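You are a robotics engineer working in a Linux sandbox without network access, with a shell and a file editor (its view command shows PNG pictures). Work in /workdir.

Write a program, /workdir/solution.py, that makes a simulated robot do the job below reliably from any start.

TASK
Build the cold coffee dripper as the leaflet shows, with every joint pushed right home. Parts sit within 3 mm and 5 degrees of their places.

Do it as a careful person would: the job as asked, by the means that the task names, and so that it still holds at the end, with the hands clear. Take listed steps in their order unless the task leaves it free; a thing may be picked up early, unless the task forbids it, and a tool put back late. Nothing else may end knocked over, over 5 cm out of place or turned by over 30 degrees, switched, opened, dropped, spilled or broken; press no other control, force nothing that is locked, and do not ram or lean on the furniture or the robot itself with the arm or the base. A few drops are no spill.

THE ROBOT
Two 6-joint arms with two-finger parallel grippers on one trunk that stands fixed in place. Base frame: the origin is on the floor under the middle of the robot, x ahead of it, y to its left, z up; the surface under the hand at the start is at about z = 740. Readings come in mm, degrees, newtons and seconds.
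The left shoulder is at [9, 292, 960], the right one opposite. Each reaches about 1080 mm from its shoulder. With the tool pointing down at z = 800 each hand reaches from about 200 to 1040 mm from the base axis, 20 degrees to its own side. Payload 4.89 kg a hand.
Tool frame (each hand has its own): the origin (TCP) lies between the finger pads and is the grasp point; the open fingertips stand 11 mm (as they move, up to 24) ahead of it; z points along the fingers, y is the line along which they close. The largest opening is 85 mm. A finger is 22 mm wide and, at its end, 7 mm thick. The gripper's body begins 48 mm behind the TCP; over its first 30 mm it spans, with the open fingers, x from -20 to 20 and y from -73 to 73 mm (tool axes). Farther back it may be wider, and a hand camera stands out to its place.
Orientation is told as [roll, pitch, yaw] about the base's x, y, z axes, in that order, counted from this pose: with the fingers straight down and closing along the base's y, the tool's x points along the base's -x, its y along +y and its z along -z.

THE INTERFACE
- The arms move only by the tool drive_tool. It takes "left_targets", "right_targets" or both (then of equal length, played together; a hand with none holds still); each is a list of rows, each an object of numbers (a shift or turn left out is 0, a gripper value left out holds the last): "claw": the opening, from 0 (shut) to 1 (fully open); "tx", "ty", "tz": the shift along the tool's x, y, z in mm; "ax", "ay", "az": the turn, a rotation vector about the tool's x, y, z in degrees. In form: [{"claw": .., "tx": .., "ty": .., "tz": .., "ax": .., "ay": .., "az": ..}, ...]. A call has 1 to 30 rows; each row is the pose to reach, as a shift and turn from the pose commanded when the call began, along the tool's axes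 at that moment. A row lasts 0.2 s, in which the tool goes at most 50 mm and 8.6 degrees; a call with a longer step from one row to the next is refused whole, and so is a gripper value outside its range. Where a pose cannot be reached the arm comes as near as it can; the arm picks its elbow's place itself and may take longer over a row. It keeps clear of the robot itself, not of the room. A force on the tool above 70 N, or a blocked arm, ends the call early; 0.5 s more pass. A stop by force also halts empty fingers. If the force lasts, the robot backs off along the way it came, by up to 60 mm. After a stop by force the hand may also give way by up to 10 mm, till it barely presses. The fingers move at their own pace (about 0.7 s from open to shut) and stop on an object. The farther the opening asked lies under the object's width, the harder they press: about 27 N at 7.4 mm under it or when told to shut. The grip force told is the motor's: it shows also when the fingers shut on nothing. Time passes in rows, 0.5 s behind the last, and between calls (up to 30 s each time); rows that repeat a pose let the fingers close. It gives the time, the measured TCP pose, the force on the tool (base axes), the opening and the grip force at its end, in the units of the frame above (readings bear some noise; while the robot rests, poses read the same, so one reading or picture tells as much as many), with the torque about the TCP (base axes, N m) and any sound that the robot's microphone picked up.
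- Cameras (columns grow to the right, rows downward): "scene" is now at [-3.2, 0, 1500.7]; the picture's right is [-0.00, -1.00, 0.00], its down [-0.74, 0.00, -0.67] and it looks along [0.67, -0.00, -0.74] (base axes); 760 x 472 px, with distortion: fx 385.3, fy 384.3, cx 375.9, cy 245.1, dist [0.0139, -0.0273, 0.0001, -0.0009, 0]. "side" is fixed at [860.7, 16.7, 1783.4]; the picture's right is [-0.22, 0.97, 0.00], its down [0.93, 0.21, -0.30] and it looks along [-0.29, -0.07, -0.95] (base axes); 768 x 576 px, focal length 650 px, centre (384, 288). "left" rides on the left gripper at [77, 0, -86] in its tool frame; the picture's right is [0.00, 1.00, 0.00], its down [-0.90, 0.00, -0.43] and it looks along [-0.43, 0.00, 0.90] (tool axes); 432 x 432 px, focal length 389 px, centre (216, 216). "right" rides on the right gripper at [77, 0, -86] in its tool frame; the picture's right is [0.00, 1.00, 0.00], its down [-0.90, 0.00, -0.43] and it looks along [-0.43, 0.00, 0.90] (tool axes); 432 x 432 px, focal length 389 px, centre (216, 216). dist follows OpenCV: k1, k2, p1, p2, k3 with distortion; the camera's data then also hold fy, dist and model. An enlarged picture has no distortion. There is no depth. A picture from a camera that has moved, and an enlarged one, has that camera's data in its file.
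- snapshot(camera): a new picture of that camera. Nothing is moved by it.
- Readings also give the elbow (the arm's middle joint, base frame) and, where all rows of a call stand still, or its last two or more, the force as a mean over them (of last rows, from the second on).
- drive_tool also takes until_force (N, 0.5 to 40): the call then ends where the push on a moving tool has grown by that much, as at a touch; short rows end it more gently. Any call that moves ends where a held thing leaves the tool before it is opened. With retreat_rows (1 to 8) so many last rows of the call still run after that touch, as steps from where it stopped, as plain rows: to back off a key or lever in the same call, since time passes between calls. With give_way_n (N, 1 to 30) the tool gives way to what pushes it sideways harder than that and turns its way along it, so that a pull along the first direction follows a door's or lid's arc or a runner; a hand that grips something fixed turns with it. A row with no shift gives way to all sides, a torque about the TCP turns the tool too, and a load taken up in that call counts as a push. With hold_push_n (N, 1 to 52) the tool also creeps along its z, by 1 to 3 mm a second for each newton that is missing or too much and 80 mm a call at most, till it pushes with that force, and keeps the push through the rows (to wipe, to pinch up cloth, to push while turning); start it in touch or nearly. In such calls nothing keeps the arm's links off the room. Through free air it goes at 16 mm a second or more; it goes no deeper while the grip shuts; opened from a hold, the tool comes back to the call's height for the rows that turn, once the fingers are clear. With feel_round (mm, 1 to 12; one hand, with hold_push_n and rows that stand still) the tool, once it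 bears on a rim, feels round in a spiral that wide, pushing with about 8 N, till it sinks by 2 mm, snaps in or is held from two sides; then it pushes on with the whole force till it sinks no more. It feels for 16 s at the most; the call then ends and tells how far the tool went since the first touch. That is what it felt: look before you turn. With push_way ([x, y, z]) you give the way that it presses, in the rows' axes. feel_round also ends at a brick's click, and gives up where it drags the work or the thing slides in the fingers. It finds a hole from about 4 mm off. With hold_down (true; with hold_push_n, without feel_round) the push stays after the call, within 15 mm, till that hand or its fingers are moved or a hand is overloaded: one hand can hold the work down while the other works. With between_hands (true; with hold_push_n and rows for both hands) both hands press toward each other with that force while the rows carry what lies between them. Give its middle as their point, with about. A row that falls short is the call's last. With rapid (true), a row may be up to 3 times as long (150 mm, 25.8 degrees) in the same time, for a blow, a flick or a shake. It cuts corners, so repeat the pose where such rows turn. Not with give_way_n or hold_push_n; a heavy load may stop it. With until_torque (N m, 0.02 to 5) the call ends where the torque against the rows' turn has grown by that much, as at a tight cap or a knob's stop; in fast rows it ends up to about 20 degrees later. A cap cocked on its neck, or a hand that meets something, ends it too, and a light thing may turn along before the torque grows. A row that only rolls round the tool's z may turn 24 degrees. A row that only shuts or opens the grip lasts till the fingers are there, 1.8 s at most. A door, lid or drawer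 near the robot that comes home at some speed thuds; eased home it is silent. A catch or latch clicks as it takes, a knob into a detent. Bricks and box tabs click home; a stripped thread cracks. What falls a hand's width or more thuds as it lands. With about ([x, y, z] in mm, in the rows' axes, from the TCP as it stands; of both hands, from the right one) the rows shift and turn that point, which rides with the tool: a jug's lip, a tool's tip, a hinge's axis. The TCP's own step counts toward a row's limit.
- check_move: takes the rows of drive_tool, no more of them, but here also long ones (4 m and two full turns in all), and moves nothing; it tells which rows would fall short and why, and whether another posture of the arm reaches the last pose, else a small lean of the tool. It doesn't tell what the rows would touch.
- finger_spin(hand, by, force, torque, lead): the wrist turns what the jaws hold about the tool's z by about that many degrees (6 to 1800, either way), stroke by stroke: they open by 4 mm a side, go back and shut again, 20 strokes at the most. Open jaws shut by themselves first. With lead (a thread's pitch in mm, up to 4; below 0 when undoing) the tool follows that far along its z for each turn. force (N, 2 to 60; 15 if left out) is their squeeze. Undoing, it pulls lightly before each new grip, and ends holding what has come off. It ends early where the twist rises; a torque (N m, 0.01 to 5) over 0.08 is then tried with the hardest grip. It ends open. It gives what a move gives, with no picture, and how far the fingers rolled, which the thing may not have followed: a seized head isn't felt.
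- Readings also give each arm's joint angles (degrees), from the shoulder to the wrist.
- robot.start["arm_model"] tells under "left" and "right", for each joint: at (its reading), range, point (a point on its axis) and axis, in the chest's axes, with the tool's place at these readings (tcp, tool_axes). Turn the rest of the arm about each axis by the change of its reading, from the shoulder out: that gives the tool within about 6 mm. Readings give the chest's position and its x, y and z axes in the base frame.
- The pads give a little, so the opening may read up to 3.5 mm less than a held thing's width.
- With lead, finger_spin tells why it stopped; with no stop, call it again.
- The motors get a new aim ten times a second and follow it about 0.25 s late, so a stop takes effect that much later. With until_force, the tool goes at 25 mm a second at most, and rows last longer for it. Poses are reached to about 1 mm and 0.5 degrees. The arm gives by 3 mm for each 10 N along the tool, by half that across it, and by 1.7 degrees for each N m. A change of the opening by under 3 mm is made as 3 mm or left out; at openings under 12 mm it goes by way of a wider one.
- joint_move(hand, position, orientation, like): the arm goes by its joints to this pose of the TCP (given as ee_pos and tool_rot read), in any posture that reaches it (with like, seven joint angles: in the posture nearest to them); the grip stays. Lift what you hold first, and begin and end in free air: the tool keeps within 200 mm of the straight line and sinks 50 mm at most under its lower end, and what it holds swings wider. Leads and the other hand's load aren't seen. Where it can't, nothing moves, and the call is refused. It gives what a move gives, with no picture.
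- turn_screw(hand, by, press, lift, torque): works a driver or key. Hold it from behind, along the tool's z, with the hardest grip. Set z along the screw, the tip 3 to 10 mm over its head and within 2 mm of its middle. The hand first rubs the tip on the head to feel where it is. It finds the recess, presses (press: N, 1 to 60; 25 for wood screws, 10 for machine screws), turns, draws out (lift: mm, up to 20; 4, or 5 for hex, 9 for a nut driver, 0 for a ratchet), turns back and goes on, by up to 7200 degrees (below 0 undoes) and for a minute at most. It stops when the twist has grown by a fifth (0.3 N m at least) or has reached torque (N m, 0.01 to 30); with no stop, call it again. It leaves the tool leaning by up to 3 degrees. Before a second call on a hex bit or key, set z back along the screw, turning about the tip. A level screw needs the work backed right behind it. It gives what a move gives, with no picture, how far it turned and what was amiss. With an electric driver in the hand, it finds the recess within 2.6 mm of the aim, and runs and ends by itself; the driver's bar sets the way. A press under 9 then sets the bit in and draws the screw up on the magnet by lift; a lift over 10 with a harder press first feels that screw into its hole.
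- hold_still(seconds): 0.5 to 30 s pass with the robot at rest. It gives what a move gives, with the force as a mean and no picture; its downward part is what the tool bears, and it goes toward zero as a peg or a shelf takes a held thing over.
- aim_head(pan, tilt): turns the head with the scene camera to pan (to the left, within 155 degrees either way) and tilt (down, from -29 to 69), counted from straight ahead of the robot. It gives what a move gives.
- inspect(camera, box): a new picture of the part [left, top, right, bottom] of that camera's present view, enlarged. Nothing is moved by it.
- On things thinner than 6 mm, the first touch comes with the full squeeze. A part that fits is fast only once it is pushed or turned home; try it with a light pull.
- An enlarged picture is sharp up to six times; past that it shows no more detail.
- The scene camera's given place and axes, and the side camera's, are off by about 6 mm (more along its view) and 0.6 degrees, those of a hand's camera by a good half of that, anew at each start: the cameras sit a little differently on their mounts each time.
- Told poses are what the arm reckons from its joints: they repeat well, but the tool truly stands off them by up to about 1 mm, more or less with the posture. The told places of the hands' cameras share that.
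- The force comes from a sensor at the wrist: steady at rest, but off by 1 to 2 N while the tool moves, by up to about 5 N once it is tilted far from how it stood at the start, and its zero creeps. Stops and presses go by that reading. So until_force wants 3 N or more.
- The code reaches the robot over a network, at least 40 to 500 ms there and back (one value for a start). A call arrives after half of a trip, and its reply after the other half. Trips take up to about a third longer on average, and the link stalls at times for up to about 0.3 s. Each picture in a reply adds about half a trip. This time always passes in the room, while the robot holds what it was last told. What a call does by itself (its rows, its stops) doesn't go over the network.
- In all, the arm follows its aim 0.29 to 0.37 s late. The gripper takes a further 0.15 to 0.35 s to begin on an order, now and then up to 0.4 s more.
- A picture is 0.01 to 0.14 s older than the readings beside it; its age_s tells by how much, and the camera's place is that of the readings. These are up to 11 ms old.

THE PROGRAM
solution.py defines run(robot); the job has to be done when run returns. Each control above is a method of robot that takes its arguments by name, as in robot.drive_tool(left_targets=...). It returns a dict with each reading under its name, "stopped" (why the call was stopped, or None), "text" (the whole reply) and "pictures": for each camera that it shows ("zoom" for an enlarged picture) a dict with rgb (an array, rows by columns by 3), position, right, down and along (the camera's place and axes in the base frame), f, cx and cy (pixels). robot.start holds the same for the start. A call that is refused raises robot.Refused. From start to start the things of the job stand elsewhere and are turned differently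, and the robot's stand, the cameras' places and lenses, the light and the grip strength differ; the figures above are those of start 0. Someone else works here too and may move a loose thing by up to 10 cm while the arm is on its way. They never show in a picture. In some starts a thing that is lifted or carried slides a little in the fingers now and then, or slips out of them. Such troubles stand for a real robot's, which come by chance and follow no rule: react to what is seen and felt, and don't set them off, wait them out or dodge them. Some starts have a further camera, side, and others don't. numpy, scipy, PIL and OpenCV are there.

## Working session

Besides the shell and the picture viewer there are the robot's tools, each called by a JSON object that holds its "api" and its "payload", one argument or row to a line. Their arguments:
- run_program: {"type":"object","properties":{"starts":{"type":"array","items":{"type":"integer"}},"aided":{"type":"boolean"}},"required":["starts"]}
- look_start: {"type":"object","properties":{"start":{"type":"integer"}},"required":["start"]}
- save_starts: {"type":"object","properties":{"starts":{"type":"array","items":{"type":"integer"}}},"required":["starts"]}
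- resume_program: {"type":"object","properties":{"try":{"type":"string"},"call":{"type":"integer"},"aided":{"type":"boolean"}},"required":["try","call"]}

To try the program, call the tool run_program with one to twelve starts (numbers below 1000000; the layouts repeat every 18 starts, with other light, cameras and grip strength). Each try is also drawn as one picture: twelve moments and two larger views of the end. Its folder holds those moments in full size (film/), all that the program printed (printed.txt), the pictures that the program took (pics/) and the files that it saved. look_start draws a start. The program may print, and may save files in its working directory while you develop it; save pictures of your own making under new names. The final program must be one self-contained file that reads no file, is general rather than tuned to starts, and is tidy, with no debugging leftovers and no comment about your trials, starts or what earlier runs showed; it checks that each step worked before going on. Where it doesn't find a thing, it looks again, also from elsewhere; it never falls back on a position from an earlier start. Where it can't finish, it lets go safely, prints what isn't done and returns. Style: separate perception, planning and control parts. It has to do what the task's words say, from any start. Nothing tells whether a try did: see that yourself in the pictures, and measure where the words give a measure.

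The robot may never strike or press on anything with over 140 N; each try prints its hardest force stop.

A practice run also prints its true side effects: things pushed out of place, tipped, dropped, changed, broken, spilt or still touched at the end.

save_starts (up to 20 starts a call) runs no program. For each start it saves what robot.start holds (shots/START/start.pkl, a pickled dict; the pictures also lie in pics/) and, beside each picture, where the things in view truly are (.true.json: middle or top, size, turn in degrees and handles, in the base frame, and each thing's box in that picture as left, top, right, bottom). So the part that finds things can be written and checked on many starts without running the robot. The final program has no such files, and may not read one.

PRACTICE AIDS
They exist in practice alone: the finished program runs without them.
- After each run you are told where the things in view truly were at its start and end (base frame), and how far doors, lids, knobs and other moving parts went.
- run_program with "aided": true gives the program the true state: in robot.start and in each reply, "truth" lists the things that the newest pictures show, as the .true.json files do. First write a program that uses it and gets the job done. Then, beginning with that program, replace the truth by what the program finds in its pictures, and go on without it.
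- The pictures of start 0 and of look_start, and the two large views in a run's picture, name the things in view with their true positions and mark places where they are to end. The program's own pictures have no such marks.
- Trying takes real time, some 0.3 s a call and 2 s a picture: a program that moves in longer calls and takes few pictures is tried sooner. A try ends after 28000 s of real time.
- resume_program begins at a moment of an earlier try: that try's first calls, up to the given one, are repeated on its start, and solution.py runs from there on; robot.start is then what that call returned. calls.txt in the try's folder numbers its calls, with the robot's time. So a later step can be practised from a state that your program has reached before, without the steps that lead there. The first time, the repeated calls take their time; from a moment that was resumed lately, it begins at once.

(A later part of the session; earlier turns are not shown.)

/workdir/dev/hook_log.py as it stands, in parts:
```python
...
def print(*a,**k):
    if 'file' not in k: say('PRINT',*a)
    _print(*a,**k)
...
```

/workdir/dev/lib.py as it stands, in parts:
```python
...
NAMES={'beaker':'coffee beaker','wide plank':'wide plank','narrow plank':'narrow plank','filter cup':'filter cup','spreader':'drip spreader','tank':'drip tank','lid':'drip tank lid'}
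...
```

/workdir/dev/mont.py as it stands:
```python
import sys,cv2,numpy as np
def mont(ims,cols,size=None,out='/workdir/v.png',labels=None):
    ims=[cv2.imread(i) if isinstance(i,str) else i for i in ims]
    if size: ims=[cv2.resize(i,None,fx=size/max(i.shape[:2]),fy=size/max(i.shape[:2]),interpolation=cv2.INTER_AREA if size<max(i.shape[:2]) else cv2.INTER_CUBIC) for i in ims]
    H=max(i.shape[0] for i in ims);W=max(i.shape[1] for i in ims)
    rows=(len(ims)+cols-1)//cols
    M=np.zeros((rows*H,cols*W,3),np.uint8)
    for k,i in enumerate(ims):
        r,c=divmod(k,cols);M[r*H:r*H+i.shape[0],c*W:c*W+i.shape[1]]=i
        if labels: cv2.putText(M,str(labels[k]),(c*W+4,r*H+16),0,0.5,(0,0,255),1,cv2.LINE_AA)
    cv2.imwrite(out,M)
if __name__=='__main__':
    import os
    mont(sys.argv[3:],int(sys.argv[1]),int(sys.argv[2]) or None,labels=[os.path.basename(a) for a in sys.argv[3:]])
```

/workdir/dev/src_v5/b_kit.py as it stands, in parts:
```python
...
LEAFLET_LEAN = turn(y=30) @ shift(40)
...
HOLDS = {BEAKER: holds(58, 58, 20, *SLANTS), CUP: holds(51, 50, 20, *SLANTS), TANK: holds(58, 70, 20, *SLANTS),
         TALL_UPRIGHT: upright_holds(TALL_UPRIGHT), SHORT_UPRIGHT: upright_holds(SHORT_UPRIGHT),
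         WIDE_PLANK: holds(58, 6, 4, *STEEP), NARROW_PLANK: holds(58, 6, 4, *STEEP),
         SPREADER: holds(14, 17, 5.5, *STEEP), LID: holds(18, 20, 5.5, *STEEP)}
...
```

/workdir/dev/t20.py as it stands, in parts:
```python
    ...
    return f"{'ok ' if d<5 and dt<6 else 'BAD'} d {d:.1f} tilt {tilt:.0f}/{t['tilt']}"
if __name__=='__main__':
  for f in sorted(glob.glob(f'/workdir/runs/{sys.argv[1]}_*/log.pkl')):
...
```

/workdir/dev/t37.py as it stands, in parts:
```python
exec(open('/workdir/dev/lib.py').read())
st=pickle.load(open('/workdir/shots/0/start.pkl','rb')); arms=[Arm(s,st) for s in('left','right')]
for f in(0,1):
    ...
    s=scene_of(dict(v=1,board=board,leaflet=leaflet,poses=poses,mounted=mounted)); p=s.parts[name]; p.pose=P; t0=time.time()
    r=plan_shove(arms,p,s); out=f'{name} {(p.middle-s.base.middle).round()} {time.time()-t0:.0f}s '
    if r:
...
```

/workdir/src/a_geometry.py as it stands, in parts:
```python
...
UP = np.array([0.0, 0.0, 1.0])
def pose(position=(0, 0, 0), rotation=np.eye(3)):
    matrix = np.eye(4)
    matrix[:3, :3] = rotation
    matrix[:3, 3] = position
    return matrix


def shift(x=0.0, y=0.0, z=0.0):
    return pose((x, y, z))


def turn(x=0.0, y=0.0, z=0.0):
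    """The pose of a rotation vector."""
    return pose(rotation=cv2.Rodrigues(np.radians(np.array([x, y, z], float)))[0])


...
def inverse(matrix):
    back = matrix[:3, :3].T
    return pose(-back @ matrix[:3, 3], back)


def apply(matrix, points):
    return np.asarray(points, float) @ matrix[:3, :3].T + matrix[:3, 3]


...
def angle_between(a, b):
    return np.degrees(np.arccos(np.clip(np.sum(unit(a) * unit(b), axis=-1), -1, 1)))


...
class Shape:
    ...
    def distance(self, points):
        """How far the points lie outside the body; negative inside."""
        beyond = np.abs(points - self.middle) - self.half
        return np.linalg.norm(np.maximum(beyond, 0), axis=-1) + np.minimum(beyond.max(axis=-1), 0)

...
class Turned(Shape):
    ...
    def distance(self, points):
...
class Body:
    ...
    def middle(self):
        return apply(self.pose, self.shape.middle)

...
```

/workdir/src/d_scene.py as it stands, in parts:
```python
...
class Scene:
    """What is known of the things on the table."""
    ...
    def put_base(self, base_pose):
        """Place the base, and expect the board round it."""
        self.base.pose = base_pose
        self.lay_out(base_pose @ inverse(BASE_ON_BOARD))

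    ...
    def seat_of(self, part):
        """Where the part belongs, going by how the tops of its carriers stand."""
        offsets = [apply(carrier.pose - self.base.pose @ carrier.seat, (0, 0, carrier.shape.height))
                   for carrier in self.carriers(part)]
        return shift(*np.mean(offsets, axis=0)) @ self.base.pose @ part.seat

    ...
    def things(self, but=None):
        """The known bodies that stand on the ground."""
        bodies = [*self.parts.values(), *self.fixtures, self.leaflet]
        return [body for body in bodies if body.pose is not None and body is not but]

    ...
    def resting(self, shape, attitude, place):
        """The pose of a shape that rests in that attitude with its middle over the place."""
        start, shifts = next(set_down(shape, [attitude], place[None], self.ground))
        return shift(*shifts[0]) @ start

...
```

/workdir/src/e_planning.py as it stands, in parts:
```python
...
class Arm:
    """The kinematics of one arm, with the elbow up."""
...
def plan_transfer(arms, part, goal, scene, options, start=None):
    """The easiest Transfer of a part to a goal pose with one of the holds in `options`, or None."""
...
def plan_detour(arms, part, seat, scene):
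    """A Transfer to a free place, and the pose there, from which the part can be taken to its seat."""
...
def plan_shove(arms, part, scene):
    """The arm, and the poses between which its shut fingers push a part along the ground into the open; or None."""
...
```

```bash
cd /workdir && cat dev/lib.py; ls shots/6 shots/6/*; python3 - <<'E'
import json,glob
for s in (6,):
    for f in sorted(glob.glob(f'/workdir/shots/{s}/**/*scene*.true.json',recursive=True)):
        d=json.load(open(f))
        print(f); print(json.dumps(d)[:2500])
E
```

```text
import glob,sys,pickle,time,json,os
sys.path.insert(0,'/workdir/dev')
exec(''.join(open(f).read() for f in sorted(glob.glob('/workdir/src/*.py'))))
from mont import mont
np.set_printoptions(precision=2,suppress=True,linewidth=180)
def draw(view,bodies,others=(),colour=(0,255,0),img=None):
    img=np.ascontiguousarray(view.rgb[...,::-1]).copy() if img is None else img
    for b in bodies:
        p,_=b.shape.edges(apply(inverse(b.pose),view.eye),2.5 if b.shape.radius<150 else 10)
        w=apply(b.pose,p); w=w[unhidden(w,view.eye,[o for o in others if o is not b])]
        w=w[apply(inverse(view.camera),w)[:,2]>10]
        for c,r in np.clip(view.project(w),-1e4,1e4): cv2.circle(img,(int(round(c*8)),int(round(r*8))),5,colour,-1,cv2.LINE_AA,3)
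    return img
def undump(d):
    if d['pic']['rgb'].ndim<3: d['pic']['rgb']=cv2.imdecode(d['pic']['rgb'],1)
    return View(d['pic'],d['camera'],d['tool'],d.get('opening',85.))
NAMES={'beaker':'coffee beaker','wide plank':'wide plank','narrow plank':'narrow plank','filter cup':'filter cup','spreader':'drip spreader','tank':'drip tank','lid':'drip tank lid'}
def truth(k):
    T={}
    for f in glob.glob(f'/workdir/shots/{k%18}/pics/*.true.json'):
        for t in json.load(open(f))['things']: T[t['name']]=t
    return T
def load_scene(path):
    D=pickle.load(open(path,'rb')); s=Scene(); b=D['base']; b=shift(*b[:3,3])@turn(z=untwist(b)[5]); s.put_base(b); s.leaflet.pose=D['leaflet_pose']
    return s,[undump(d) for d in D['survey']]
def note(*a): pass
def scene_of(e):
    s=Scene(); s.lay_out(e['board']); s.leaflet.pose=e['leaflet']@shift(0 if e.get('v',0) else 36)
    for n,p in s.parts.items(): p.pose=e['poses'][n]; p.mounted=n in e['mounted']
    return s
def overlay(e):
    s=scene_of(e); out=[]
    for d in e['views']:
        v=undump(d); bodies=[p for p in s.tower if p.name!=e['part']]; img=None
        own=[]
        if e['part']:
            f=e['fits'][0][0]
            if f is not None: own=[Body(s.parts[e['part']].shape,f)]
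        if e['kind'] in('held','tower'): img=draw(v,bodies,bodies+own,(255,0,255))
        elif not own: img=draw(v,[p for p in s.parts.values() if p.pose is not None],[],(255,0,255))
        out.append(draw(v,own,bodies,img=img))
    return out
shots/6/start.pkl

shots/6:
pics
start.pkl

shots/6/pics:
000_left.json
000_left.png
000_left.true.json
000_right.json
000_right.png
000_right.true.json
000_scene.json
000_scene.png
000_scene.true.json
000_side.json
000_side.png
000_side.true.json
/workdir/shots/6/pics/000_scene.true.json
{"time_s": 0.0, "things": [{"name": "dripper base", "centre": [485.0, -97.0, 761.0], "size": [176.0, 104.0, 22.0], "yaw": -87.0, "tilt": 0, "foot_top_z": [750.0, 772.0], "box": [354, 227, 445, 281]}, {"name": "coffee beaker", "centre": [396.0, 58.0, 786.0], "size": [58.0, 58.0, 72.0], "yaw": -81.0, "tilt": 0, "foot_top_z": [750.0, 822.0], "box": [307, 268, 342, 311]}, {"name": "tall upright", "centre": [443.0, 151.0, 807.0], "size": [10.0, 56.0, 111.0], "yaw": -87.0, "tilt": 0, "foot_top_z": [751.0, 862.0], "box": [267, 243, 283, 291]}, {"name": "tall upright", "centre": [440.0, 221.0, 807.0], "size": [10.0, 56.0, 111.0], "yaw": -87.0, "tilt": 0, "foot_top_z": [751.0, 862.0], "box": [227, 247, 249, 296]}, {"name": "wide plank", "centre": [620.0, 27.0, 756.0], "size": [160.0, 58.0, 12.0], "yaw": -92.0, "tilt": 0, "foot_top_z": [750.0, 762.0], "box": [303, 199, 373, 225]}, {"name": "short upright", "centre": [466.0, -348.0, 801.0], "size": [10.0, 44.0, 99.0], "yaw": -87.0, "tilt": 0, "foot_top_z": [751.0, 850.0], "box": [511, 220, 534, 260]}, {"name": "short upright", "centre": [469.0, -418.0, 801.0], "size": [10.0, 44.0, 99.0], "yaw": -87.0, "tilt": 0, "foot_top_z": [751.0, 850.0], "box": [542, 217, 568, 256]}, {"name": "narrow plank", "centre":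 [474.0, -251.0, 756.0], "size": [120.0, 58.0, 12.0], "yaw": 178.0, "tilt": 0, "foot_top_z": [750.0, 762.0], "box": [451, 229, 490, 279]}, {"name": "filter cup", "centre": [521.0, 182.0, 782.0], "size": [51.0, 51.0, 65.0], "yaw": -12.0, "tilt": 0, "foot_top_z": [750.0, 815.0], "box": [249, 225, 279, 258]}, {"name": "drip spreader", "centre": [682.0, -431.0, 762.0], "size": [51.0, 51.0, 24.0], "yaw": 146.0, "tilt": 0, "foot_top_z": [750.0, 774.0], "box": [513, 171, 535, 187]}, {"name": "drip tank", "centre": [401.0, -348.0, 792.0], "size": [58.0, 58.0, 85.0], "yaw": -88.0, "tilt": 0, "foot_top_z": [750.0, 835.0], "box": [513, 245, 553, 288]}, {"name": "drip tank lid", "centre": [367.0, -105.0, 763.0], "size": [58.0, 58.0, 27.0], "yaw": -2.0, "tilt": 0, "foot_top_z": [750.0, 777.0], "box": [396, 289, 425, 317]}, {"name": "coffee dripper parts board", "centre": [515.0, -96.0, 756.0], "size": [780.0, 320.0, 33.0], "yaw": -87.0, "tilt": 0, "foot_top_z": [740.0, 773.0], "box": [207, 177, 597, 338]}, {"name": "coffee dripper leaflet", "centre": [844.0, -19.0, 873.0], "size": [420.0, 193.0, 265.0], "yaw": -100.0, "tilt": 0, "foot_top_z": [740.0, 1005.0], "box": [257, 39, 444, 180]}]}
```

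```bash
cd /workdir && cat dev/hook_log.py | head -80; cat dev/hook_scatter.py | head -40; cat dev/t39.py; cat dev/t40.py; ls runs/023_start114
```

```text
import pickle,time,traceback,re
np.set_printoptions(precision=1,suppress=True,linewidth=200)
LOG=[];B=None;TRUE={}
NAMES={'beaker':'coffee beaker','wide plank':'wide plank','narrow plank':'narrow plank','filter cup':'filter cup','spreader':'drip spreader','tank':'drip tank','lid':'drip tank lid','base':'dripper base'}
def dump(v): return dict(pic=dict(rgb=v.rgb,f=v.focal,cx=v.centre[0]+.5,cy=v.centre[1]+.5),camera=v.camera,tool=v.tool,opening=getattr(v,'opening',85))
def say(*a):
    with open('log.txt','a') as f: print(f"{B.link.state['time_s']:6.1f} c{B.link.n}",*a,file=f)
def vs_truth(part,P):
    if P is None: return 'None'
    c=apply(P,part.shape.middle); n=NAMES.get(part.name,' '.join(part.name.split()[1:]))
    ts=[t for t in B.link.state.get('truth') or [] if t['name']==n]
    s=f'at {c} tilt {angle_between(P[:3,2],UP):.1f}'
    if not ts: return s
    t=min(ts,key=lambda t:np.linalg.norm(c-t['centre']))
    return s+f" err {c-t['centre']} true tilt {t['tilt']}"
def F(h): return np.array(h.reading('contact_force'))
def note(kind,*a):
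    if kind=='say': return say(*a)
    views=a[-1] if isinstance(a[-1],list) else None
    e=dict(v=1,kind=kind,t=B.link.state['time_s'],poses={n:p.pose for n,p in B.scene.parts.items()},mounted=[p.name for p in B.scene.tower],board=B.scene.board.pose,leaflet=B.scene.leaflet.pose,truth=B.link.state.get('truth'),
           part=next((x.name for x in a if isinstance(x,Part)),None),fits=[(x.pose,x.support) for x in a if isinstance(x,Fit)])
    if views: e['views']=[dump(v) for v in views]
    LOG.append(e)
    if kind=='find': say(kind,a[0],a[1].name,f'{a[2].support:.2f}',vs_truth(a[1],a[2].pose))
    elif kind=='calibrate': say(kind,a[0].side,untwist(inverse(HAND_CAMERA)@a[0].mount),np.round(untwist(a[1].pose),2).tolist(),f'{a[1].support:.2f}')
    elif kind in('measure','recheck'): say(kind,a[0].name,f'{a[1].support:.2f}',vs_truth(a[0],a[1].pose),'moved',a[1].pose[:3,3]-a[0].pose[:3,3])
    elif kind=='plan': say(kind,a[0].name,'LR'[a[1].arm.sign<0],f'cost {a[1].cost:.1f} lean {angle_between(a[1].grip[:3,2],-UP):.0f} w {a[1].width:.0f} tooltilt {angle_between((a[1].start@a[1].grip)[:3,2],-UP):.0f} open {a[1].opening:.0f}')
    elif kind=='gripped': say(kind,a[0].name,a[1].opening,a[1].reading('finger_force'),F(a[1]))
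    elif kind=='slide': say(kind,f'slid {a[0].support:.2f} fast {a[1].support:.2f}',untwist(inverse(B.busy_hand.pose)@a[0].pose@inverse(B.busy_hand.load.pose)))
    elif kind=='align': say(kind,f'{a[1].support:.2f}',a[1].pose[:3,3]-B.scene.carriers(a[0])[0].pose[:3,3],f'yaw {untwist(a[1].move)[5]:.1f}')
    elif kind=='held':
        p,h,f=a[:3]; e['load']=h.load.pose; say(kind,p.name,f'w {h.opening} sup {f.support:.2f} slid',untwist(inverse(h.pose)@f.pose@inverse(h.load.pose)))
    elif kind=='tower': say(kind,a[0].name,f'{a[1].support:.2f} off',untwist(inverse(B.scene.seat_of(a[0]))@a[1].pose)[:5 if a[0].shape.is_round else 6],vs_truth(a[0],a[1].pose))
    elif kind in('hover','touch','push','felt','pressed'):
        p,h,home=a[:3]; say(kind,p.name,'off',h.pose[:3,3]-home[:3,3],untwist(inverse(home)@h.pose)[3:],'F',F(h),'w',h.opening,'|',B.link.last[:200] if kind=='push' else '')
    elif kind in('slip','opened'): say(kind,'at',a[0].pose[:3,3],'w',a[0].opening,'F',F(a[0]))
    elif kind=='final': say(kind,a[0].name,f'{a[1].support:.2f} off {a[2]:.1f}',vs_truth(a[0],a[1].pose))
    elif kind=='board': say(kind,f'{a[0].support:.2f}',untwist(inverse(B.scene.board.pose)@a[0].pose))
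    elif kind=='relocate': say(kind,f'{a[0].support:.2f} here {a[1].support:.2f}',untwist(inverse(B.scene.base.pose)@a[0].pose))
    elif kind=='say': say(*a)
    else: say(kind,e['part'] or '')
_call=Link.call
def call(self,control,**k):
    r=_call(self,control,**k); self.n=getattr(self,'n',0)+1
    t=r['text']; self.last=re.sub(r'\s*\(?(left|right|The)?:? ?(arm.s )?joints allow.*','',' '.join(l for l in t.splitlines() if not l.startswith(('left_','right_','time_s','chest','head pan')) and 'joints allow' not in l))
    if 'heard' in t or 'sound' in t or 'click' in t or 'thud' in t: say('SOUND',re.findall(r'heard[^\n]*',t))
    return r
Link.call=call;Link.n=0
_print=print
def print(*a,**k):
    if 'file' not in k: say('PRINT',*a)
    _print(*a,**k)
_run=run
_init=Builder.__init__
def init(self,robot):
    global B; B=self; _init(self,robot)
Builder.__init__=init
_vinit=View.__init__
def vinit(self,picture,camera,tool=None,opening=None): _vinit(self,picture,camera,tool,opening); self.opening=opening
View.__init__=vinit
def run(robot):
    try: _run(robot)
    except Exception: print(traceback.format_exc()[-1500:])
    say('END cpu',time.process_time()); pickle.dump(LOG,open('log.pkl','wb'))
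# drop-only test: every part is dropped, sought again, and taken again as far as the plan for its seat
def scatter(self):
    scene=self.scene; self.prepare(); rng=np.random.default_rng(int(abs(scene.base.pose[0,3])*1000))
    saved=scene.seat_of
    scene.seat_of=lambda part: scene.base.pose@part.seat
    def fetch(part):
        for _ in range(3):
            self.measure(part); seat=scene.seat_of(part)
            plan=plan_transfer(self.arms,part,seat,scene,HOLDS[part.shape])
            if plan: return self.take(part,plan)
            note('stuck',part); plan,goal=plan_detour(self.arms,part,seat,scene)
            if not plan: break
            say('DETOUR',part.name); self.lay_down(self.take(part,plan),part,goal@plan.goal_turn)
        raise Trouble('it cannot be gripped where it lies')
    order=scene.loose; rng.shuffle(order)
    for part in order[:8]:
        try:
            h=persist(part.name,lambda: fetch(part),2)
            way=rng.normal(0,10,2); up=rng.uniform(0,60)
            h.move(shift(z=up)@h.aim,shift(*way,up)@h.aim@turn(*rng.normal(0,7,2),0))
            say('DROP',part.name,f'up {up+35:.0f}',way)
            h.load=None; h.set_opening(h.opening+8); h.move(shift(z=60)@h.aim)
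            h=persist(part.name,lambda: fetch(part),3)
            self.measure_load(h,part); say('FAKE GOT',part.name)
            place=min(scene.free_places(part),key=lambda p:np.linalg.norm(p-h.pose[:2,3]))
            self.lay_down(h,part,part.origin)
        except Trouble as t:
            say('FAKE FAILED',part.name,t)
            for h in self.hands:
                if h.load is not None: h.let_go()
Builder.build=scatter
exec(open('/workdir/dev/lib.py').read())
L=pickle.load(open('/workdir/runs/025_start46/log.pkl','rb'))
e=[e for e in L if e['kind']=='measure' and abs(e['t']-1449)<1][0]
s=scene_of(e); p=s.parts[e['part']]; f=s.refine_widely(p,[undump(d) for d in e['views']]); print(apply(f.pose,p.shape.middle)-s.base.middle,f.support,s.is_possible(p,f.pose))
e['fits']=[(f.pose,f.support)]; ims=overlay(e)
L=pickle.load(open('/workdir/runs/025_start47/log.pkl','rb'))
for e in [e for e in L if e['kind']=='measure'][:2]: ims+=overlay(e)[:1]
mont(ims,4,330)
"""visible edge points of logged fits, true and false"""
exec(open('/workdir/dev/t20.py').read().split("if __name__")[0])
import collections
N=[0]; _s=support_of
def support_of(h): N[0]=sum(map(len,h)); return _s(h)
R=collections.defaultdict(list)
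for f in sorted(glob.glob('/workdir/runs/025_*/log.pkl')):
    L=pickle.load(open(f,'rb')); V=None; seen=set()
    for e in L:
        k=e['kind']
        if k=='survey': V=[undump(d) for d in e['views']]
        if k in('find','measure','recheck','held','tower','final') and e['fits'] and e['fits'][0][0] is not None and e['fits'][0][1]>0.42 and e['truth']:
            P=e['fits'][0][0]; key=(k,e['part'],tuple((P[:3,3]//15).astype(int)))
            if key in seen or (k!='find' and 'views' not in e): continue
            seen.add(key); s=scene_of(e); p=s.parts[e['part']]
            fit([Body(p.shape,P)],V if k=='find' else [undump(d) for d in e['views']],(FIXED,)*6,[] if k=='held' else s.things(but=p))
            r=err(p,P,e['truth']); R[k,'ok' if k=='held' or r[:2]=='ok' or r=='notruth' or float(r.split()[2])<15 else 'BAD'].append((N[0],round(e['fits'][0][1],2),p.name[:6]))
for k,v in sorted(R.items()): print(k,len(v),sorted(v)[:8] if k[1]=='ok' else sorted(x for x in v if x[1]>0.5))
calls.txt
film
film.png
log.pkl
log.txt
pics
printed.txt
solution.py
```

```bash
cd /workdir && grep -h " plan " runs/022_*/log.txt runs/023_*/log.txt | awk '{for(i=1;i<=NF;i++) if($i=="cost") print $(i+1), $0}' | sort -rn | head -30; echo; grep -n "short upright\|tank" runs/023_start114/log.txt | head -30; grep -n "def awkwardness" -A12 src/e_planning.py; grep -n "def mount" -A24 src/g_job.py
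```

```text
14.0  408.0 c190 plan right tall upright L cost 14.0 lean 60 w 56 tooltilt 14 open 83
14.0  328.7 c145 plan right tall upright L cost 14.0 lean 60 w 56 tooltilt 16 open 83
8.0 1056.3 c507 plan tank R cost 8.0 lean 30 w 58 tooltilt 62 open 85
8.0  938.3 c415 plan tank R cost 8.0 lean 45 w 58 tooltilt 46 open 85
8.0  496.2 c230 plan filter cup L cost 8.0 lean 90 w 51 tooltilt 7 open 78
7.9  946.0 c443 plan tank R cost 7.9 lean 45 w 58 tooltilt 47 open 85
7.9  492.6 c188 plan left tall upright L cost 7.9 lean 45 w 56 tooltilt 35 open 83
7.8  928.1 c452 plan tank R cost 7.8 lean 30 w 58 tooltilt 61 open 85
7.4  546.3 c249 plan filter cup L cost 7.4 lean 30 w 51 tooltilt 62 open 78
7.3  515.7 c226 plan filter cup L cost 7.3 lean 30 w 51 tooltilt 62 open 78
7.3  449.0 c224 plan filter cup L cost 7.3 lean 30 w 51 tooltilt 61 open 78
7.0  458.0 c228 plan filter cup L cost 7.0 lean 30 w 51 tooltilt 61 open 78
6.1  798.4 c386 plan narrow plank R cost 6.1 lean 0 w 58 tooltilt 0 open 70
5.9  403.5 c183 plan wide plank L cost 5.9 lean 12 w 58 tooltilt 12 open 85
5.7  491.8 c221 plan filter cup L cost 5.7 lean 30 w 51 tooltilt 37 open 78
5.5  642.4 c266 plan spreader R cost 5.5 lean 0 w 14 tooltilt 0 open 41
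5.5  597.6 c259 plan spreader R cost 5.5 lean 12 w 14 tooltilt 12 open 41
5.4  734.8 c348 plan spreader R cost 5.4 lean 0 w 14 tooltilt 0 open 41
5.4  602.0 c267 plan spreader R cost 5.4 lean 0 w 14 tooltilt 0 open 41
5.3  553.8 c235 plan filter cup L cost 5.3 lean 15 w 51 tooltilt 51 open 78
5.2  897.4 c377 plan narrow plank R cost 5.2 lean 0 w 58 tooltilt 0 open 85
5.2  623.8 c278 plan spreader R cost 5.2 lean 0 w 14 tooltilt 0 open 41
5.1  598.3 c259 plan spreader R cost 5.1 lean 0 w 14 tooltilt 0 open 41
5.1  542.1 c267 plan spreader R cost 5.1 lean 0 w 14 tooltilt 0 open 41
5.0 1117.4 c466 plan lid L cost 5.0 lean 12 w 18 tooltilt 12 open 45
5.0  736.0 c373 plan narrow plank R cost 5.0 lean 0 w 58 tooltilt 0 open 70
5.0  622.6 c266 plan spreader R cost 5.0 lean 0 w 14 tooltilt 0 open 41
5.0  583.8 c263 plan spreader R cost 5.0 lean 0 w 14 tooltilt 0 open 41
4.8  647.4 c274 plan spreader R cost 4.8 lean 0 w 14 tooltilt 0 open 41
4.8  586.7 c277 plan spreader R cost 4.8 lean 0 w 14 tooltilt 0 open 41

7: 108.0 c60 find check left short upright 0.76 at [ 464.4 -348.9  801.8] tilt 0.3
8: 108.0 c60 find check right short upright 0.89 at [ 467.3 -418.4  802. ] tilt 0.2
15: 108.0 c60 find usual_attitudes tank 0.63 at [ 399.6 -348.6  792.5] tilt 0.6
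17: 166.3 c71 measure tank 0.86 at [ 408.3 -427.8  779.3] tilt 89.7 moved [  12.5 -121.2   29. ]
18: 185.3 c76 measure tank 0.82 at [ 408.3 -427.2  778.8] tilt 89.0 moved [-0.   0.6 -1. ]
134: 660.2 c314 measure left short upright 0.95 at [ 465.6 -348.9  801.4] tilt 0.2 moved [ 1.   0.1 -0.4]
135: 660.2 c314 plan left short upright R cost 2.4 lean 0 w 44 tooltilt 0 open 71
136: 665.9 c317 recheck left short upright 0.88 at [ 465.7 -348.9  801.4] tilt 0.2 moved [ 0. -0. -0.]
137: 671.0 c320 recheck left short upright 0.87 at [ 465.8 -348.5  801.5] tilt 0.2 moved [0.2 0.4 0.1]
138: 673.5 c321 gripped left short upright 43.9 34.9 [-0.7 -0.1  0.7]
140: 679.7 c324 held left short upright w 43.9 sup 0.80 slid [-0.1 -0.1 -0.  -0.1  0.1  0. ]
142: 681.8 c325 hover left short upright off [-0.   0.3 26. ] [ 0.1  0.  -0. ] F [-0.4 -0.1  0.3] w 43.9 | 
143: 684.7 c326 touch left short upright off [-0.1  0.4 10.1] [ 0.1 -0.1 -0.1] F [-0.6 -0.1 -1. ] w 43.9 | 
144: 687.1 c327 push left short upright off [-0.   0.6  0.9] [ 0.1 -0.1 -0.1] F [-2.6  0.5 21.4] w 43.9 | 
147: 698.9 c334 tower left short upright 0.92 off [-0.5  1.1 -0.1  0.3  0.1 -1.1] at [483.4 -56.  909.5] tilt 0.3
148: 708.1 c338 felt left short upright off [-0.1  0.5 -0.6] [-0.1  0.1  0.2] F [-0.3 -0.1  1.2] w 0.0 | 
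149: 710.5 c339 pressed left short upright off [ 1.   1.8 -1.2] [ 0.6 -0.2  0.2] F [-5.1 -1.7 47.5] w 0.0 | 
151: 721.4 c346 tower left short upright 0.92 off [-0.4  1.1  0.1 -0.   0.1 -0.8] at [483.5 -55.4 909.3] tilt 0.1
152: 730.0 c350 measure right short upright 0.94 at [ 468.7 -418.3  801.2] tilt 0.2 moved [ 1.1 -0.  -0.8]
153: 730.0 c350 plan right short upright R cost 2.4 lean 0 w 44 tooltilt 0 open 71
154: 736.2 c353 recheck right short upright 0.86 at [ 468.6 -418.6  801.3] tilt 0.2 moved [-0.2 -0.3  0. ]
155: 741.0 c356 recheck right short upright 0.86 at [ 468.8 -418.3  801.3] tilt 0.3 moved [0.2 0.2 0.1]
156: 743.4 c357 gripped right short upright 43.9 34.5 [-0.4 -0.2  0.8]
158: 749.2 c360 held right short upright w 43.9 sup 0.84 slid [-0.1 -0.  -0.  -0.   0.2 -0. ]
160: 751.4 c361 hover right short upright off [-0.1 -0.5 26.6] [-0.1 -0.1 -0.1] F [-0.4 -0.5  0.4] w 43.9 | 
161: 754.8 c362 touch right short upright off [ 0.1 -0.2  7.6] [ 0.2 -0.2 -0.1] F [ 0.5  0.2 -2.3] w 43.9 | 
162: 757.2 c363 push right short upright off [0.5 0.4 0.8] [ 0.1 -0.2 -0.1] F [-1.4  0.4 21.5] w 43.9 | 
165: 768.5 c370 tower right short upright 0.88 off [ 0.1  0.3  0.6  0.2  0.3 -0.1] at [ 486.9 -140.4  909.5] tilt 0.4
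166: 777.7 c374 felt right short upright off [ 0.6  0.8 -0.5] [ 0.  -0.1  0.2] F [-0.3 -0.1  1.5] w 0.0 | 
167: 780.1 c375 pressed right short upright off [ 1.4  1.  -1.4] [ 0.6 -0.3  0.1] F [-5.4 -1.2 46.7] w 0.0 | 
206:def awkwardness(arm, tools, spheres, things, grounds, rise=0.0):
207-    """A cost for each tool pose, infinite if it cannot be reached along the tool's z or from `rise` above."""
208-    poses = np.stack([tools @ shift(z=-back) for back in np.linspace(0, STANDOFF, 4)] + [shift(z=rise) @ tools], axis=1)
209-    strain = arm.posture(poses).strain.reshape(len(tools), -1).max(axis=1)
210-    gap, above = (clearance(arm, poses, spheres, bodies).reshape(len(tools), -1).min(axis=1)
211-                  for bodies in (things, grounds))
212-    cost = (2 * strain ** 2 + (np.maximum(12 - gap, 0) / 5) ** 2 + np.maximum(1.5 - above, 0)
213-            + (angle_between(tools[:, :3, 2], -UP) / 40) ** 2)
214-    return np.where((strain < 1) & (gap > 1) & (above > -0.5), cost, np.inf)
215-
216-
217-@dataclass
218-class Transfer:
339:    def mount(self, part):
340-        """Fetch a part and set it in; one that lies badly is first moved elsewhere."""
341-        scene = self.scene
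342-        for _ in range(4):
343-            self.measure(part)
344-            if self.has_entered(part):
345-                return
346-            seat = scene.seat_of(part)
347-            plan = plan_transfer(self.arms, part, seat, scene, HOLDS[part.shape])
348-            if plan:
349-                return self.set_in(self.take(part, plan), part, plan.goal_turn)
350-            plan, goal = plan_detour(self.arms, part, seat, scene)
351-            if plan:
352-                self.lay_down(self.take(part, plan), part, goal @ plan.goal_turn)
353-            else:
354-                self.shove(part)
355-        raise Trouble("it cannot be gripped where it lies")
356-
357-    def straighten(self, part, height):
358-        """Set right a part that leans in its seat, so far above home."""
359-        seat = self.scene.seat_of(part)
360-        plan = plan_transfer(self.arms, part, seat, self.scene, HOLDS[part.shape])
361-        if plan:
362-            hand, held = self.grip(part, plan)
363-            hand.move(shift(z=height) @ seat @ inverse(held), step=1, until_force=12)
```

```bash
cd /workdir && cat > dev/t41.py <<'E'
"""layout statistics"""
exec(open('/workdir/dev/lib.py').read())
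def true_scene(k):
    T={}
    for f in glob.glob(f'/workdir/shots/{k}/pics/*.true.json'):
        for t in json.load(open(f))['things']: T[t['name']]=t
    s=Scene(); b=T['dripper base']; s.put_base(shift(*b['centre'][:2],750)@turn(z=b['yaw']+90))
    if 'coffee dripper leaflet' in T:
        l=T['coffee dripper leaflet']; s.leaflet.pose=shift(*l['centre'][:2],740)@turn(z=l['yaw']+90)@shift(-96)@LEAFLET_LEAN
    for n,tn in NAMES.items():
        if tn not in T: print(k,'missing',n); continue
        t=T[tn]; p=s.parts[n]
        yaw=t['yaw']+90
        p.pose=shift(*t['centre'])@turn(z=yaw)@shift(*-p.shape.middle); p.tilt=t['tilt']
    return s
def gap(a,b):
    def pts(x):
        h=apply(x.pose,x.shape.hull); return np.vstack([h*(1,1,0)+(0,0,z) for z in np.linspace(h[:,2].min(),h[:,2].max(),8)]) if not x.shape.is_round else h
    return min(a.distance(pts(b)).min(),b.distance(pts(a)).min())
if __name__=='__main__':
  R={}
  for k in range(18):
    s=true_scene(k); out=[]
    for n in NAMES:
        p=s.parts[n]
        if p.pose is None: continue
        R.setdefault(n,[]).append(np.r_[apply(inverse(s.board.pose),p.middle)[:2].round(),p.tilt])
        for o in s.things(but=p):
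            if o is s.leaflet: continue
            g=gap(p,o)
            if g<16: out.append(f"{n}{'*' if p.tilt>10 else ''}-{getattr(o,'name','fix')}:{g:.0f}")
    print(k,s.base.middle[:2].round(),out)
  for n,v in R.items(): print(n,[tuple(int(x) for x in r) for r in v])
E
python3 dev/t41.py; grep -n "def usual_attitudes" -A14 src/d_scene.py
```

```text
0 [645. -47.] ['tank-fix:6']
1 [543.  97.] ['wide plank-fix:8', 'tank-fix:11']
2 [543. -60.] ['tank-fix:-0']
3 [649.  -4.] ['beaker-fix:12', 'wide plank-fix:0']
4 [541.  49.] ['tank*-fix:6']
5 [696.  85.] ['tank-fix:6']
6 [485. -97.] ['filter cup-fix:0', 'tank-fix:10']
7 [585. -43.] ['tank-fix:10']
8 [597.  71.] ['filter cup*-left tall upright:13', 'filter cup*-fix:7']
9 [640.  64.] ['filter cup-fix:14', 'spreader-fix:2']
10 [693.  16.] ['wide plank-fix:4']
11 [599. -15.] ['spreader-fix:15']
12 [600. -32.] ['tank-fix:2']
13 [586.  53.] ['tank*-fix:10']
14 [588.  25.] []
15 [545. -40.] ['tank-fix:15']
16 [546.  14.] ['narrow plank-base:15', 'spreader-fix:10', 'tank-fix:9']
17 [531.  44.] ['filter cup-fix:5']
beaker [(-145, 144, 0), (-131, 60, 0), (-175, 205, 20), (-67, 195, 0), (-139, -1, 0), (-152, -42, 0), (-111, 159, 0), (-31, 179, 0), (-56, 188, 0), (-121, 185, 0), (-148, 205, 0), (-140, 26, 0), (-177, 77, 17), (-153, -10, 0), (84, -49, 0), (-159, 107, 0), (-173, 87, 23), (-147, 210, 0)]
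wide plank [(99, 78, 0), (67, 184, 0), (146, 127, 0), (93, 155, 0), (-90, 183, 0), (126, 165, 0), (111, 117, 0), (103, 51, 0), (95, 100, 0), (95, 101, 0), (136, 165, 0), (117, -17, 0), (117, 131, 0), (119, 108, 0), (49, 172, 0), (121, -43, 0), (141, 124, 0), (132, 69, 0)]
narrow plank [(124, -124, 0), (64, -154, 0), (118, -68, 0), (111, -58, 0), (116, -92, 0), (107, -90, 0), (-49, -153, 0), (121, -122, 0), (106, -127, 0), (-169, -134, 16), (117, -60, 0), (162, -324, 9), (154, -388, 9), (145, -71, 0), (159, -196, 0), (-170, -34, 15), (78, -107, 0), (143, -95, 0)]
filter cup [(67, 375, 0), (126, 339, 90), (-39, 387, 0), (-152, 275, 0), (179, 255, 96), (12, 311, 0), (21, 277, 0), (-80, 459, 90), (1, 294, 58), (49, 322, 0), (-76, 465, 90), (-157, 319, 0), (-26, 446, 66), (88, 334, 0), (-142, 314, 0), (-53, 378, 0), (-118, 386, 0), (79, 316, 0)]
spreader [(12, -281, 0), (57, -323, 0), (147, -249, 0), (152, -219, 0), (-135, -297, 0), (23, -315, 0), (149, -344, 0), (128, -334, 0), (-152, -238, 0), (118, -243, 0), (-146, -234, 0), (13, -317, 0), (17, -333, 0), (110, -320, 0), (-140, -316, 0), (75, -305, 0), (29, -274, 0), (156, -235, 0)]
tank [(125, -246, 0), (130, -247, 0), (27, -209, 0), (154, -304, 0), (-21, -201, 90), (127, -237, 0), (-127, -246, 0), (128, -252, 0), (123, -313, 0), (-24, -187, 90), (23, -287, 0), (-147, -283, 0), (118, -214, 0), (-26, -197, 90), (147, -339, 0), (-134, -336, 0), (127, -251, 0), (-18, -190, 90)]
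lid [(-154, -118, 0), (-169, -208, 23), (-171, -163, 18), (-167, -130, 22), (91, -347, 0), (136, 26, 0), (-148, -2, 0), (-57, -173, 0), (-168, 2, 21), (117, -67, 0), (-147, 69, 0), (-150, -145, 0), (-155, -39, 0), (-135, -123, 0), (-19, -161, 0), (-11, -152, 0), (-170, -138, 20), (-124, -179, 0)]
22:def usual_attitudes(shape):
23-    """Flat shapes lie on a face and round ones stand; a vessel may also lie on its side."""
24-    if not shape.is_round:
25-        return [turn(z=yaw) @ lying(shape) for yaw in range(0, 180, 5)]
26-    return [np.eye(4)] + [turn(z=yaw) @ turn(y=90) for yaw in range(0, 360, 8) if shape in VESSELS]
27-
28-
29-def all_attitudes(shape):
30-    if shape.is_round:
31-        return [turn(z=yaw) @ turn(y=tilt) for tilt in range(0, 181, 15)
32-                for yaw in np.linspace(0, 360, 1 + int(0.6 * shape.radius * np.sin(np.radians(tilt))), endpoint=False)]
33-    poises = [turn(x=pitch) @ turn(y=roll) @ lying(shape) for pitch in range(-70, 71, 14) for roll in range(0, 180, 30)]
34-    return [turn(z=yaw) @ poise for yaw in range(0, 180, 10) for poise in poises + [np.eye(4)]]
35-
36-
```

```bash
cd /workdir && cat > dev/t42.py <<'E'
"""random crowded layouts: which parts have no direct plan.  t42.py seed count"""
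exec(open('/workdir/dev/lib.py').read())
st=pickle.load(open('/workdir/shots/0/start.pkl','rb')); arms=[Arm(s,st) for s in('left','right')]; del st
ZONE={'beaker':(-50,215),'wide plank':(-45,190),'narrow plank':(-390,-30),'filter cup':(250,465),'spreader':(-345,-215),'tank':(-340,-185),'lid':(-350,70)}
def pts(x):
    h=x.shape.hull; top=h[:,2].max()
    if not x.shape.is_round: h=np.vstack([h*(1,1,0)+(0,0,z) for z in np.linspace(0,top,2+int(top/12))])
    else: h=np.vstack([h]+[h[h[:,2]==top]*(1,1,s) for s in(.4,.6,.8) if top>40])
    return apply(x.pose,h)
def gap(a,b): return min(a.distance(pts(b)).min(),b.distance(pts(a)).min())
def layout(seed,least=10):
    rng=np.random.default_rng(seed); s=Scene()
    s.put_base(shift(rng.uniform(480,700),rng.uniform(-100,100),750)@turn(z=rng.uniform(-4,4)))
    s.leaflet.pose=s.board.pose@shift(rng.uniform(210,245),rng.uniform(-30,120))@turn(z=rng.uniform(-10,10))@LEAFLET_LEAN
    for n in rng.permutation(list(ZONE)):
        p=s.parts[n]
        while True:
            at=turn(z=rng.uniform(0,360))
            if n in('filter cup','tank') and rng.random()<.25: at=at@turn(y=90)
            xy=apply(s.board.pose,(rng.uniform(-150,150),rng.uniform(*ZONE[n]),0))[:2]
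            p.pose=s.resting(p.shape,at,xy)
            if pts(p)[:,2].min()<765 and all(gap(p,o)>(0 if o in s.fixtures else least) for o in s.things(but=p) if o is not s.leaflet): break
    return s
if __name__=='__main__':
  for seed in range(int(sys.argv[1]),int(sys.argv[1])+int(sys.argv[2])):
    s=layout(seed); out=[]; t0=time.time()
    for p in s.loose:
        seat=s.seat_of(p); near={getattr(o,'name','fix'):round(gap(p,o)) for o in s.things(but=p) if o is not s.leaflet and gap(p,o)<40}
        if any(k!='fix' for k in near) or (near and not isinstance(p.shape,Upright)):
            t=plan_transfer(arms,p,seat,s,HOLDS[p.shape])
            if not t: out.append(f"{'DETOUR' if plan_detour(arms,p,seat,s)[0] else 'SHOVE' if plan_shove(arms,p,s) else 'NONE'} {p.name} tilt {angle_between(p.pose[:3,2],UP):.0f} {near}")
            elif t.cost>8.5: out.append(f'cost {t.cost:.1f} {p.name} tilt {angle_between(p.pose[:3,2],UP):.0f} open {t.opening-t.width} {near}')
        p.pose=seat; p.mounted=True
    print(seed,f'{time.time()-t0:.0f}s',out,flush=True)
E
export OMP_NUM_THREADS=1 OPENBLAS_NUM_THREADS=1; (timeout 540 python3 dev/t42.py 0 200 > a.txt 2>&1 &) ; timeout 540 python3 dev/t42.py 1000 200 > b.txt 2>&1; sleep 2; wc -l a.txt b.txt; cat a.txt b.txt | grep -v '\[\]' | cut -c1-260
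```

```text
  150 a.txt
  164 b.txt
  314 total
5 20s ["DETOUR filter cup tilt 90 {'fix': 16}"]
6 2s ["cost 13.5 right short upright tilt 0 open 12.0 {'tank': 21, 'fix': -5}"]
8 6s ["DETOUR narrow plank tilt 0 {'tank': 27, 'fix': 24}"]
9 6s ["DETOUR wide plank tilt 0 {'base': 11, 'beaker': 38}"]
10 10s ["NONE left short upright tilt 0 {'tank': 20, 'fix': -5}", "DETOUR narrow plank tilt 0 {'base': 36, 'tank': 21}"]
16 2s ["cost 8.8 wide plank tilt 0 open 6 {'base': 24, 'fix': 39}"]
17 2s ["cost 13.9 right short upright tilt 0 open 12.0 {'tank': 12, 'fix': -5}"]
21 6s ["DETOUR wide plank tilt 0 {'fix': 11}"]
27 5s ["DETOUR narrow plank tilt 0 {'tank': 23, 'fix': 19}"]
31 7s ["NONE left short upright tilt 0 {'tank': 15, 'fix': -5}"]
34 19s ["DETOUR tank tilt 90 {'fix': 17}"]
35 7s ["cost 10.0 filter cup tilt 90 open 27 {'fix': 18}", "NONE left short upright tilt 0 {'tank': 10, 'fix': -5}"]
36 7s ["DETOUR narrow plank tilt 0 {'fix': 9}"]
37 7s ["NONE left short upright tilt 0 {'tank': 11, 'fix': -5}"]
41 1s ["cost 10.9 wide plank tilt 0 open 6 {'base': 17, 'narrow plank': 27}"]
44 6s ["DETOUR narrow plank tilt 0 {'base': 16, 'right tall upright': 39, 'lid': 39}"]
45 2s ["cost 8.8 tank tilt 90 open 27 {'fix': 18}"]
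46 3s ["cost 9.5 tank tilt 90 open 27 {'lid': 38, 'fix': 19}"]
47 6s ["NONE left short upright tilt 0 {'tank': 12, 'lid': 27, 'fix': -5}"]
50 7s ["NONE left short upright tilt 0 {'tank': 11, 'fix': -5}"]
51 5s ["cost 11.7 wide plank tilt 0 open 6 {'fix': 19}", "NONE right short upright tilt 0 {'tank': 12, 'fix': -5}"]
55 18s ["cost 9.3 narrow plank tilt 0 open 12 {'fix': 12}", "DETOUR lid tilt 0 {'base': 19}"]
63 6s ["DETOUR wide plank tilt 0 {'filter cup': 26, 'fix': 7}", "cost 14.0 right short upright tilt 0 open 6.0 {'tank': 19, 'fix': -5}"]
65 2s ["cost 11.0 tank tilt 90 open 27 {'fix': 28}"]
74 3s ["cost 12.3 tank tilt 90 open 27 {'lid': 28, 'fix': 26}"]
75 7s ["DETOUR narrow plank tilt 0 {'fix': 16}"]
76 3s ["cost 10.6 narrow plank tilt 0 open 6 {'fix': 20}"]
78 19s ["DETOUR lid tilt 0 {'base': 12, 'beaker': 37}"]
85 3s ["cost 10.4 right short upright tilt 0 open 12.0 {'tank': 19, 'fix': -5}"]
89 7s ["DETOUR wide plank tilt 0 {'base': 11, 'left tall upright': 33}", "cost 9.2 filter cup tilt 90 open 27 {'fix': 39}"]
90 7s ["DETOUR narrow plank tilt 0 {'tank': 28, 'fix': 27}"]
94 2s ["cost 9.3 right short upright tilt 0 open 12.0 {'tank': 16, 'lid': 35, 'fix': -5}"]
95 6s ["NONE left short upright tilt 0 {'tank': 17, 'fix': -5}"]
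96 8s ["NONE left short upright tilt 0 {'tank': 13, 'fix': -5}"]
100 3s ["cost 9.7 filter cup tilt 90 open 27 {'fix': 26}"]
103 7s ["NONE left short upright tilt 0 {'tank': 12, 'fix': -5}"]
104 3s ["cost 10.3 filter cup tilt 90 open 27 {'fix': 24}"]
105 5s ["DETOUR narrow plank tilt 0 {'fix': 12}"]
107 5s ["DETOUR narrow plank tilt 0 {'fix': 11}"]
108 6s ["cost 8.5 filter cup tilt 90 open 27 {'fix': 24}", "DETOUR narrow plank tilt 0 {'tank': 20, 'fix': 30}"]
109 2s ["cost 9.2 right short upright tilt 0 open 6.0 {'tank': 23, 'fix': -5}"]
111 6s ["DETOUR narrow plank tilt 0 {'fix': 9}"]
114 3s ["cost 10.0 tank tilt 90 open 27 {'fix': 4}"]
116 3s ["cost 8.8 tank tilt 90 open 27 {'lid': 14, 'fix': 29}"]
117 5s ["DETOUR wide plank tilt 0 {'base': 38, 'lid': 14}"]
120 6s ["NONE right short upright tilt 0 {'tank': 15, 'lid': 36, 'fix': -5}"]
123 2s ["cost 10.3 narrow plank tilt 0 open 6 {'base': 35, 'tank': 38, 'fix': 21}"]
124 2s ["cost 9.8 tank tilt 90 open 27 {'fix': 30}"]
129 3s ["cost 14.7 left short upright tilt 0 open 6.0 {'narrow plank': 13, 'tank': 17, 'fix': -5}", "cost 9.4 narrow plank tilt 0 open 12 {'fix': 8}"]
136 2s ["cost 8.9 narrow plank tilt 0 open 12 {'fix': 15}"]
141 6s ["cost 8.7 right short upright tilt 0 open 6.0 {'tank': 22, 'fix': -5}", "SHOVE narrow plank tilt 0 {'tank': 12}"]
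144 3s ["cost 8.8 filter cup tilt 90 open 27 {'fix': 23}"]
147 2s ["cost 8.8 tank tilt 90 open 27 {'fix': 19}"]
148 2s ["cost 9.7 right short upright tilt 0 open 12.0 {'narrow plank': 30, 'tank': 16, 'fix': -5}"]
1003 2s ["cost 14.2 right short upright tilt 0 open 6.0 {'tank': 19, 'fix': -5}"]
1005 3s ["cost 9.4 filter cup tilt 90 open 27 {'fix': 36}"]
1008 2s ["cost 12.7 left short upright tilt 0 open 12.0 {'tank': 10, 'fix': -5}"]
1009 7s ["DETOUR wide plank tilt 0 {'base': 13, 'right tall upright': 37}"]
1011 6s ["DETOUR wide plank tilt 0 {'fix': 21}"]
1018 2s ["cost 9.6 filter cup tilt 90 open 27 {'fix': 35}"]
1021 7s ["NONE left short upright tilt 0 {'tank': 10, 'fix': -5}"]
1022 3s ["cost 12.1 right short upright tilt 0 open 12.0 {'tank': 19, 'fix': -5}"]
1023 3s ["cost 10.7 right short upright tilt 0 open 12.0 {'tank': 16, 'fix': -5}"]
1025 7s ["NONE left short upright tilt 0 {'tank': 18, 'fix': -5}"]
1028 7s ["NONE left short upright tilt 0 {'tank': 11, 'fix': -5}"]
1030 3s ["cost 9.9 wide plank tilt 0 open 6 {'base': 15, 'left tall upright': 40}"]
1032 5s ["DETOUR wide plank tilt 0 {'base': 13}"]
1033 3s ["cost 8.9 left short upright tilt 0 open 12.0 {'tank': 13, 'fix': -5}"]
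1035 6s ["DETOUR wide plank tilt 0 {'base': 10, 'left tall upright': 36}"]
1037 2s ["cost 11.3 tank tilt 90 open 27 {'fix': 3}"]
1040 6s ["DETOUR narrow plank tilt 0 {'fix': 1}"]
1045 2s ["cost 9.4 tank tilt 90 open 27 {'lid': 19}"]
1048 3s ["cost 9.4 tank tilt 90 open 27 {'fix': 16}"]
1050 1s ["cost 8.8 narrow plank tilt 0 open 12 {'fix': 18}"]
1052 2s ["cost 9.8 right short upright tilt 0 open 6.0 {'tank': 22, 'fix': -5}"]
1054 7s ["DETOUR narrow plank tilt 0 {'fix': 4}"]
1056 7s ["NONE right short upright tilt 0 {'tank': 14, 'fix': -5}"]
1059 18s ["DETOUR tank tilt 90 {'fix': 14}"]
1060 3s ["cost 9.2 wide plank tilt 0 open 27 {'fix': 9}", "DETOUR narrow plank tilt 0 {'lid': 25, 'fix': 35}"]
1061 18s ["DETOUR tank tilt 90 {'fix': 10}"]
1062 5s ["DETOUR wide plank tilt 0 {'base': 16, 'left tall upright': 37}"]
1065 2s ["cost 8.9 wide plank tilt 0 open 6 {'fix': 25}"]
1067 3s ["cost 8.7 tank tilt 90 open 27 {'fix': 23}"]
1068 2s ["cost 13.0 left short upright tilt 0 open 6.0 {'tank': 13, 'fix': -5}"]
1069 5s ["DETOUR narrow plank tilt 0 {'tank': 26, 'fix': 2}"]
1070 7s ["SHOVE wide plank tilt 0 {'base': 12, 'beaker': 37, 'left tall upright': 38}"]
1071 5s ["DETOUR narrow plank tilt 0 {'fix': 15}"]
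1072 3s ["cost 8.8 left short upright tilt 0 open 26.999999999999993 {'tank': 13, 'fix': -5}", "cost 9.3 right short upright tilt 0 open 26.999999999999993 {'tank': 10, 'fix': -5}"]
1075 3s ["cost 8.7 left short upright tilt 0 open 6.0 {'tank': 24, 'fix': -5}"]
1077 7s ["NONE left short upright tilt 0 {'tank': 20, 'fix': -5}", "cost 9.8 narrow plank tilt 0 open 12 {'lid': 23, 'fix': 13}"]
1078 3s ["cost 8.9 narrow plank tilt 0 open 27 {'lid': 14}"]
1085 2s ["cost 9.4 tank tilt 90 open 27 {'fix': 5}"]
1086 1s ["cost 8.6 wide plank tilt 0 open 6 {'base': 25}"]
1088 3s ["cost 10.6 filter cup tilt 90 open 27 {'fix': 30}"]
1094 3s ["cost 14.7 left short upright tilt 0 open 6.0 {'tank': 19, 'lid': 21, 'fix': -5}"]
1095 3s ["cost 9.2 narrow plank tilt 0 open 12 {'lid': 18, 'fix': 12}"]
1099 3s ["cost 8.6 tank tilt 90 open 27 {'fix': 6}"]
1102 2s ["cost 10.6 wide plank tilt 0 open 6 {'base': 12}"]
1104 3s ["cost 10.0 narrow plank tilt 0 open 6 {'base': 17}"]
1105 2s ["cost 14.1 right short upright tilt 0 open 6.0 {'tank': 20, 'fix': -5}"]
1106 1s ["cost 8.5 narrow plank tilt 0 open 6 {'lid': 10, 'fix': 24}"]
1107 6s ["DETOUR narrow plank tilt 0 {'fix': 15}"]
1109 3s ["cost 10.0 left short upright tilt 0 open 12.0 {'tank': 15, 'lid': 29, 'fix': -5}"]
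1110 5s ["DETOUR narrow plank tilt 0 {'fix': 20}"]
1112 10s ["DETOUR wide plank tilt 0 {'base': 12, 'left tall upright': 36}", "NONE right short upright tilt 0 {'tank': 10, 'lid': 19, 'fix': -5}"]
1114 2s ["cost 8.7 tank tilt 90 open 27 {'fix': 27}"]
1116 6s ["SHOVE narrow plank tilt 0 {'base': 17, 'tank': 12, 'lid': 17, 'fix': 20}"]
1119 3s ["cost 10.9 wide plank tilt 0 open 6 {'base': 13, 'left tall upright': 37}"]
1120 7s ["SHOVE narrow plank tilt 0 {'base': 25, 'lid': 33}"]
1121 6s ["DETOUR narrow plank tilt 0 {'tank': 29, 'fix': 2}"]
1123 3s ["cost 11.1 tank tilt 90 open 27 {'fix': 4}"]
1126 2s ["cost 9.7 narrow plank tilt 0 open 12 {'base': 15, 'lid': 10, 'fix': 35}"]
1132 7s ["DETOUR wide plank tilt 0 {'base': 12}"]
1134 6s ["DETOUR narrow plank tilt 0 {'tank': 34, 'fix': 25}"]
1136 6s ["DETOUR narrow plank tilt 0 {'base': 20, 'lid': 12, 'fix': 5}"]
1138 7s ["DETOUR narrow plank tilt 0 {'lid': 12}", "cost 9.0 tank tilt 90 open 27 {'fix': 19}"]
1139 2s ["cost 8.9 tank tilt 90 open 27 {'fix': 37}"]
1140 3s ["cost 8.8 spreader tilt 0 open 27 {'narrow plank': 15, 'tank': 11, 'fix': 0}"]
1143 2s ["cost 10.7 tank tilt 90 open 27 {'fix': 3}"]
1144 2s ["cost 12.8 left short upright tilt 0 open 6.0 {'tank': 14, 'fix': -5}"]
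1146 5s ["DETOUR narrow plank tilt 0 {'fix': 13}"]
1148 2s ["cost 8.6 wide plank tilt 0 open 12 {'base': 18}"]
1154 3s ["cost 10.8 right short upright tilt 0 open 26.999999999999993 {'tank': 10, 'fix': -5}"]
1156 3s ["cost 8.6 filter cup tilt 90 open 27 {'fix': 32}"]
```

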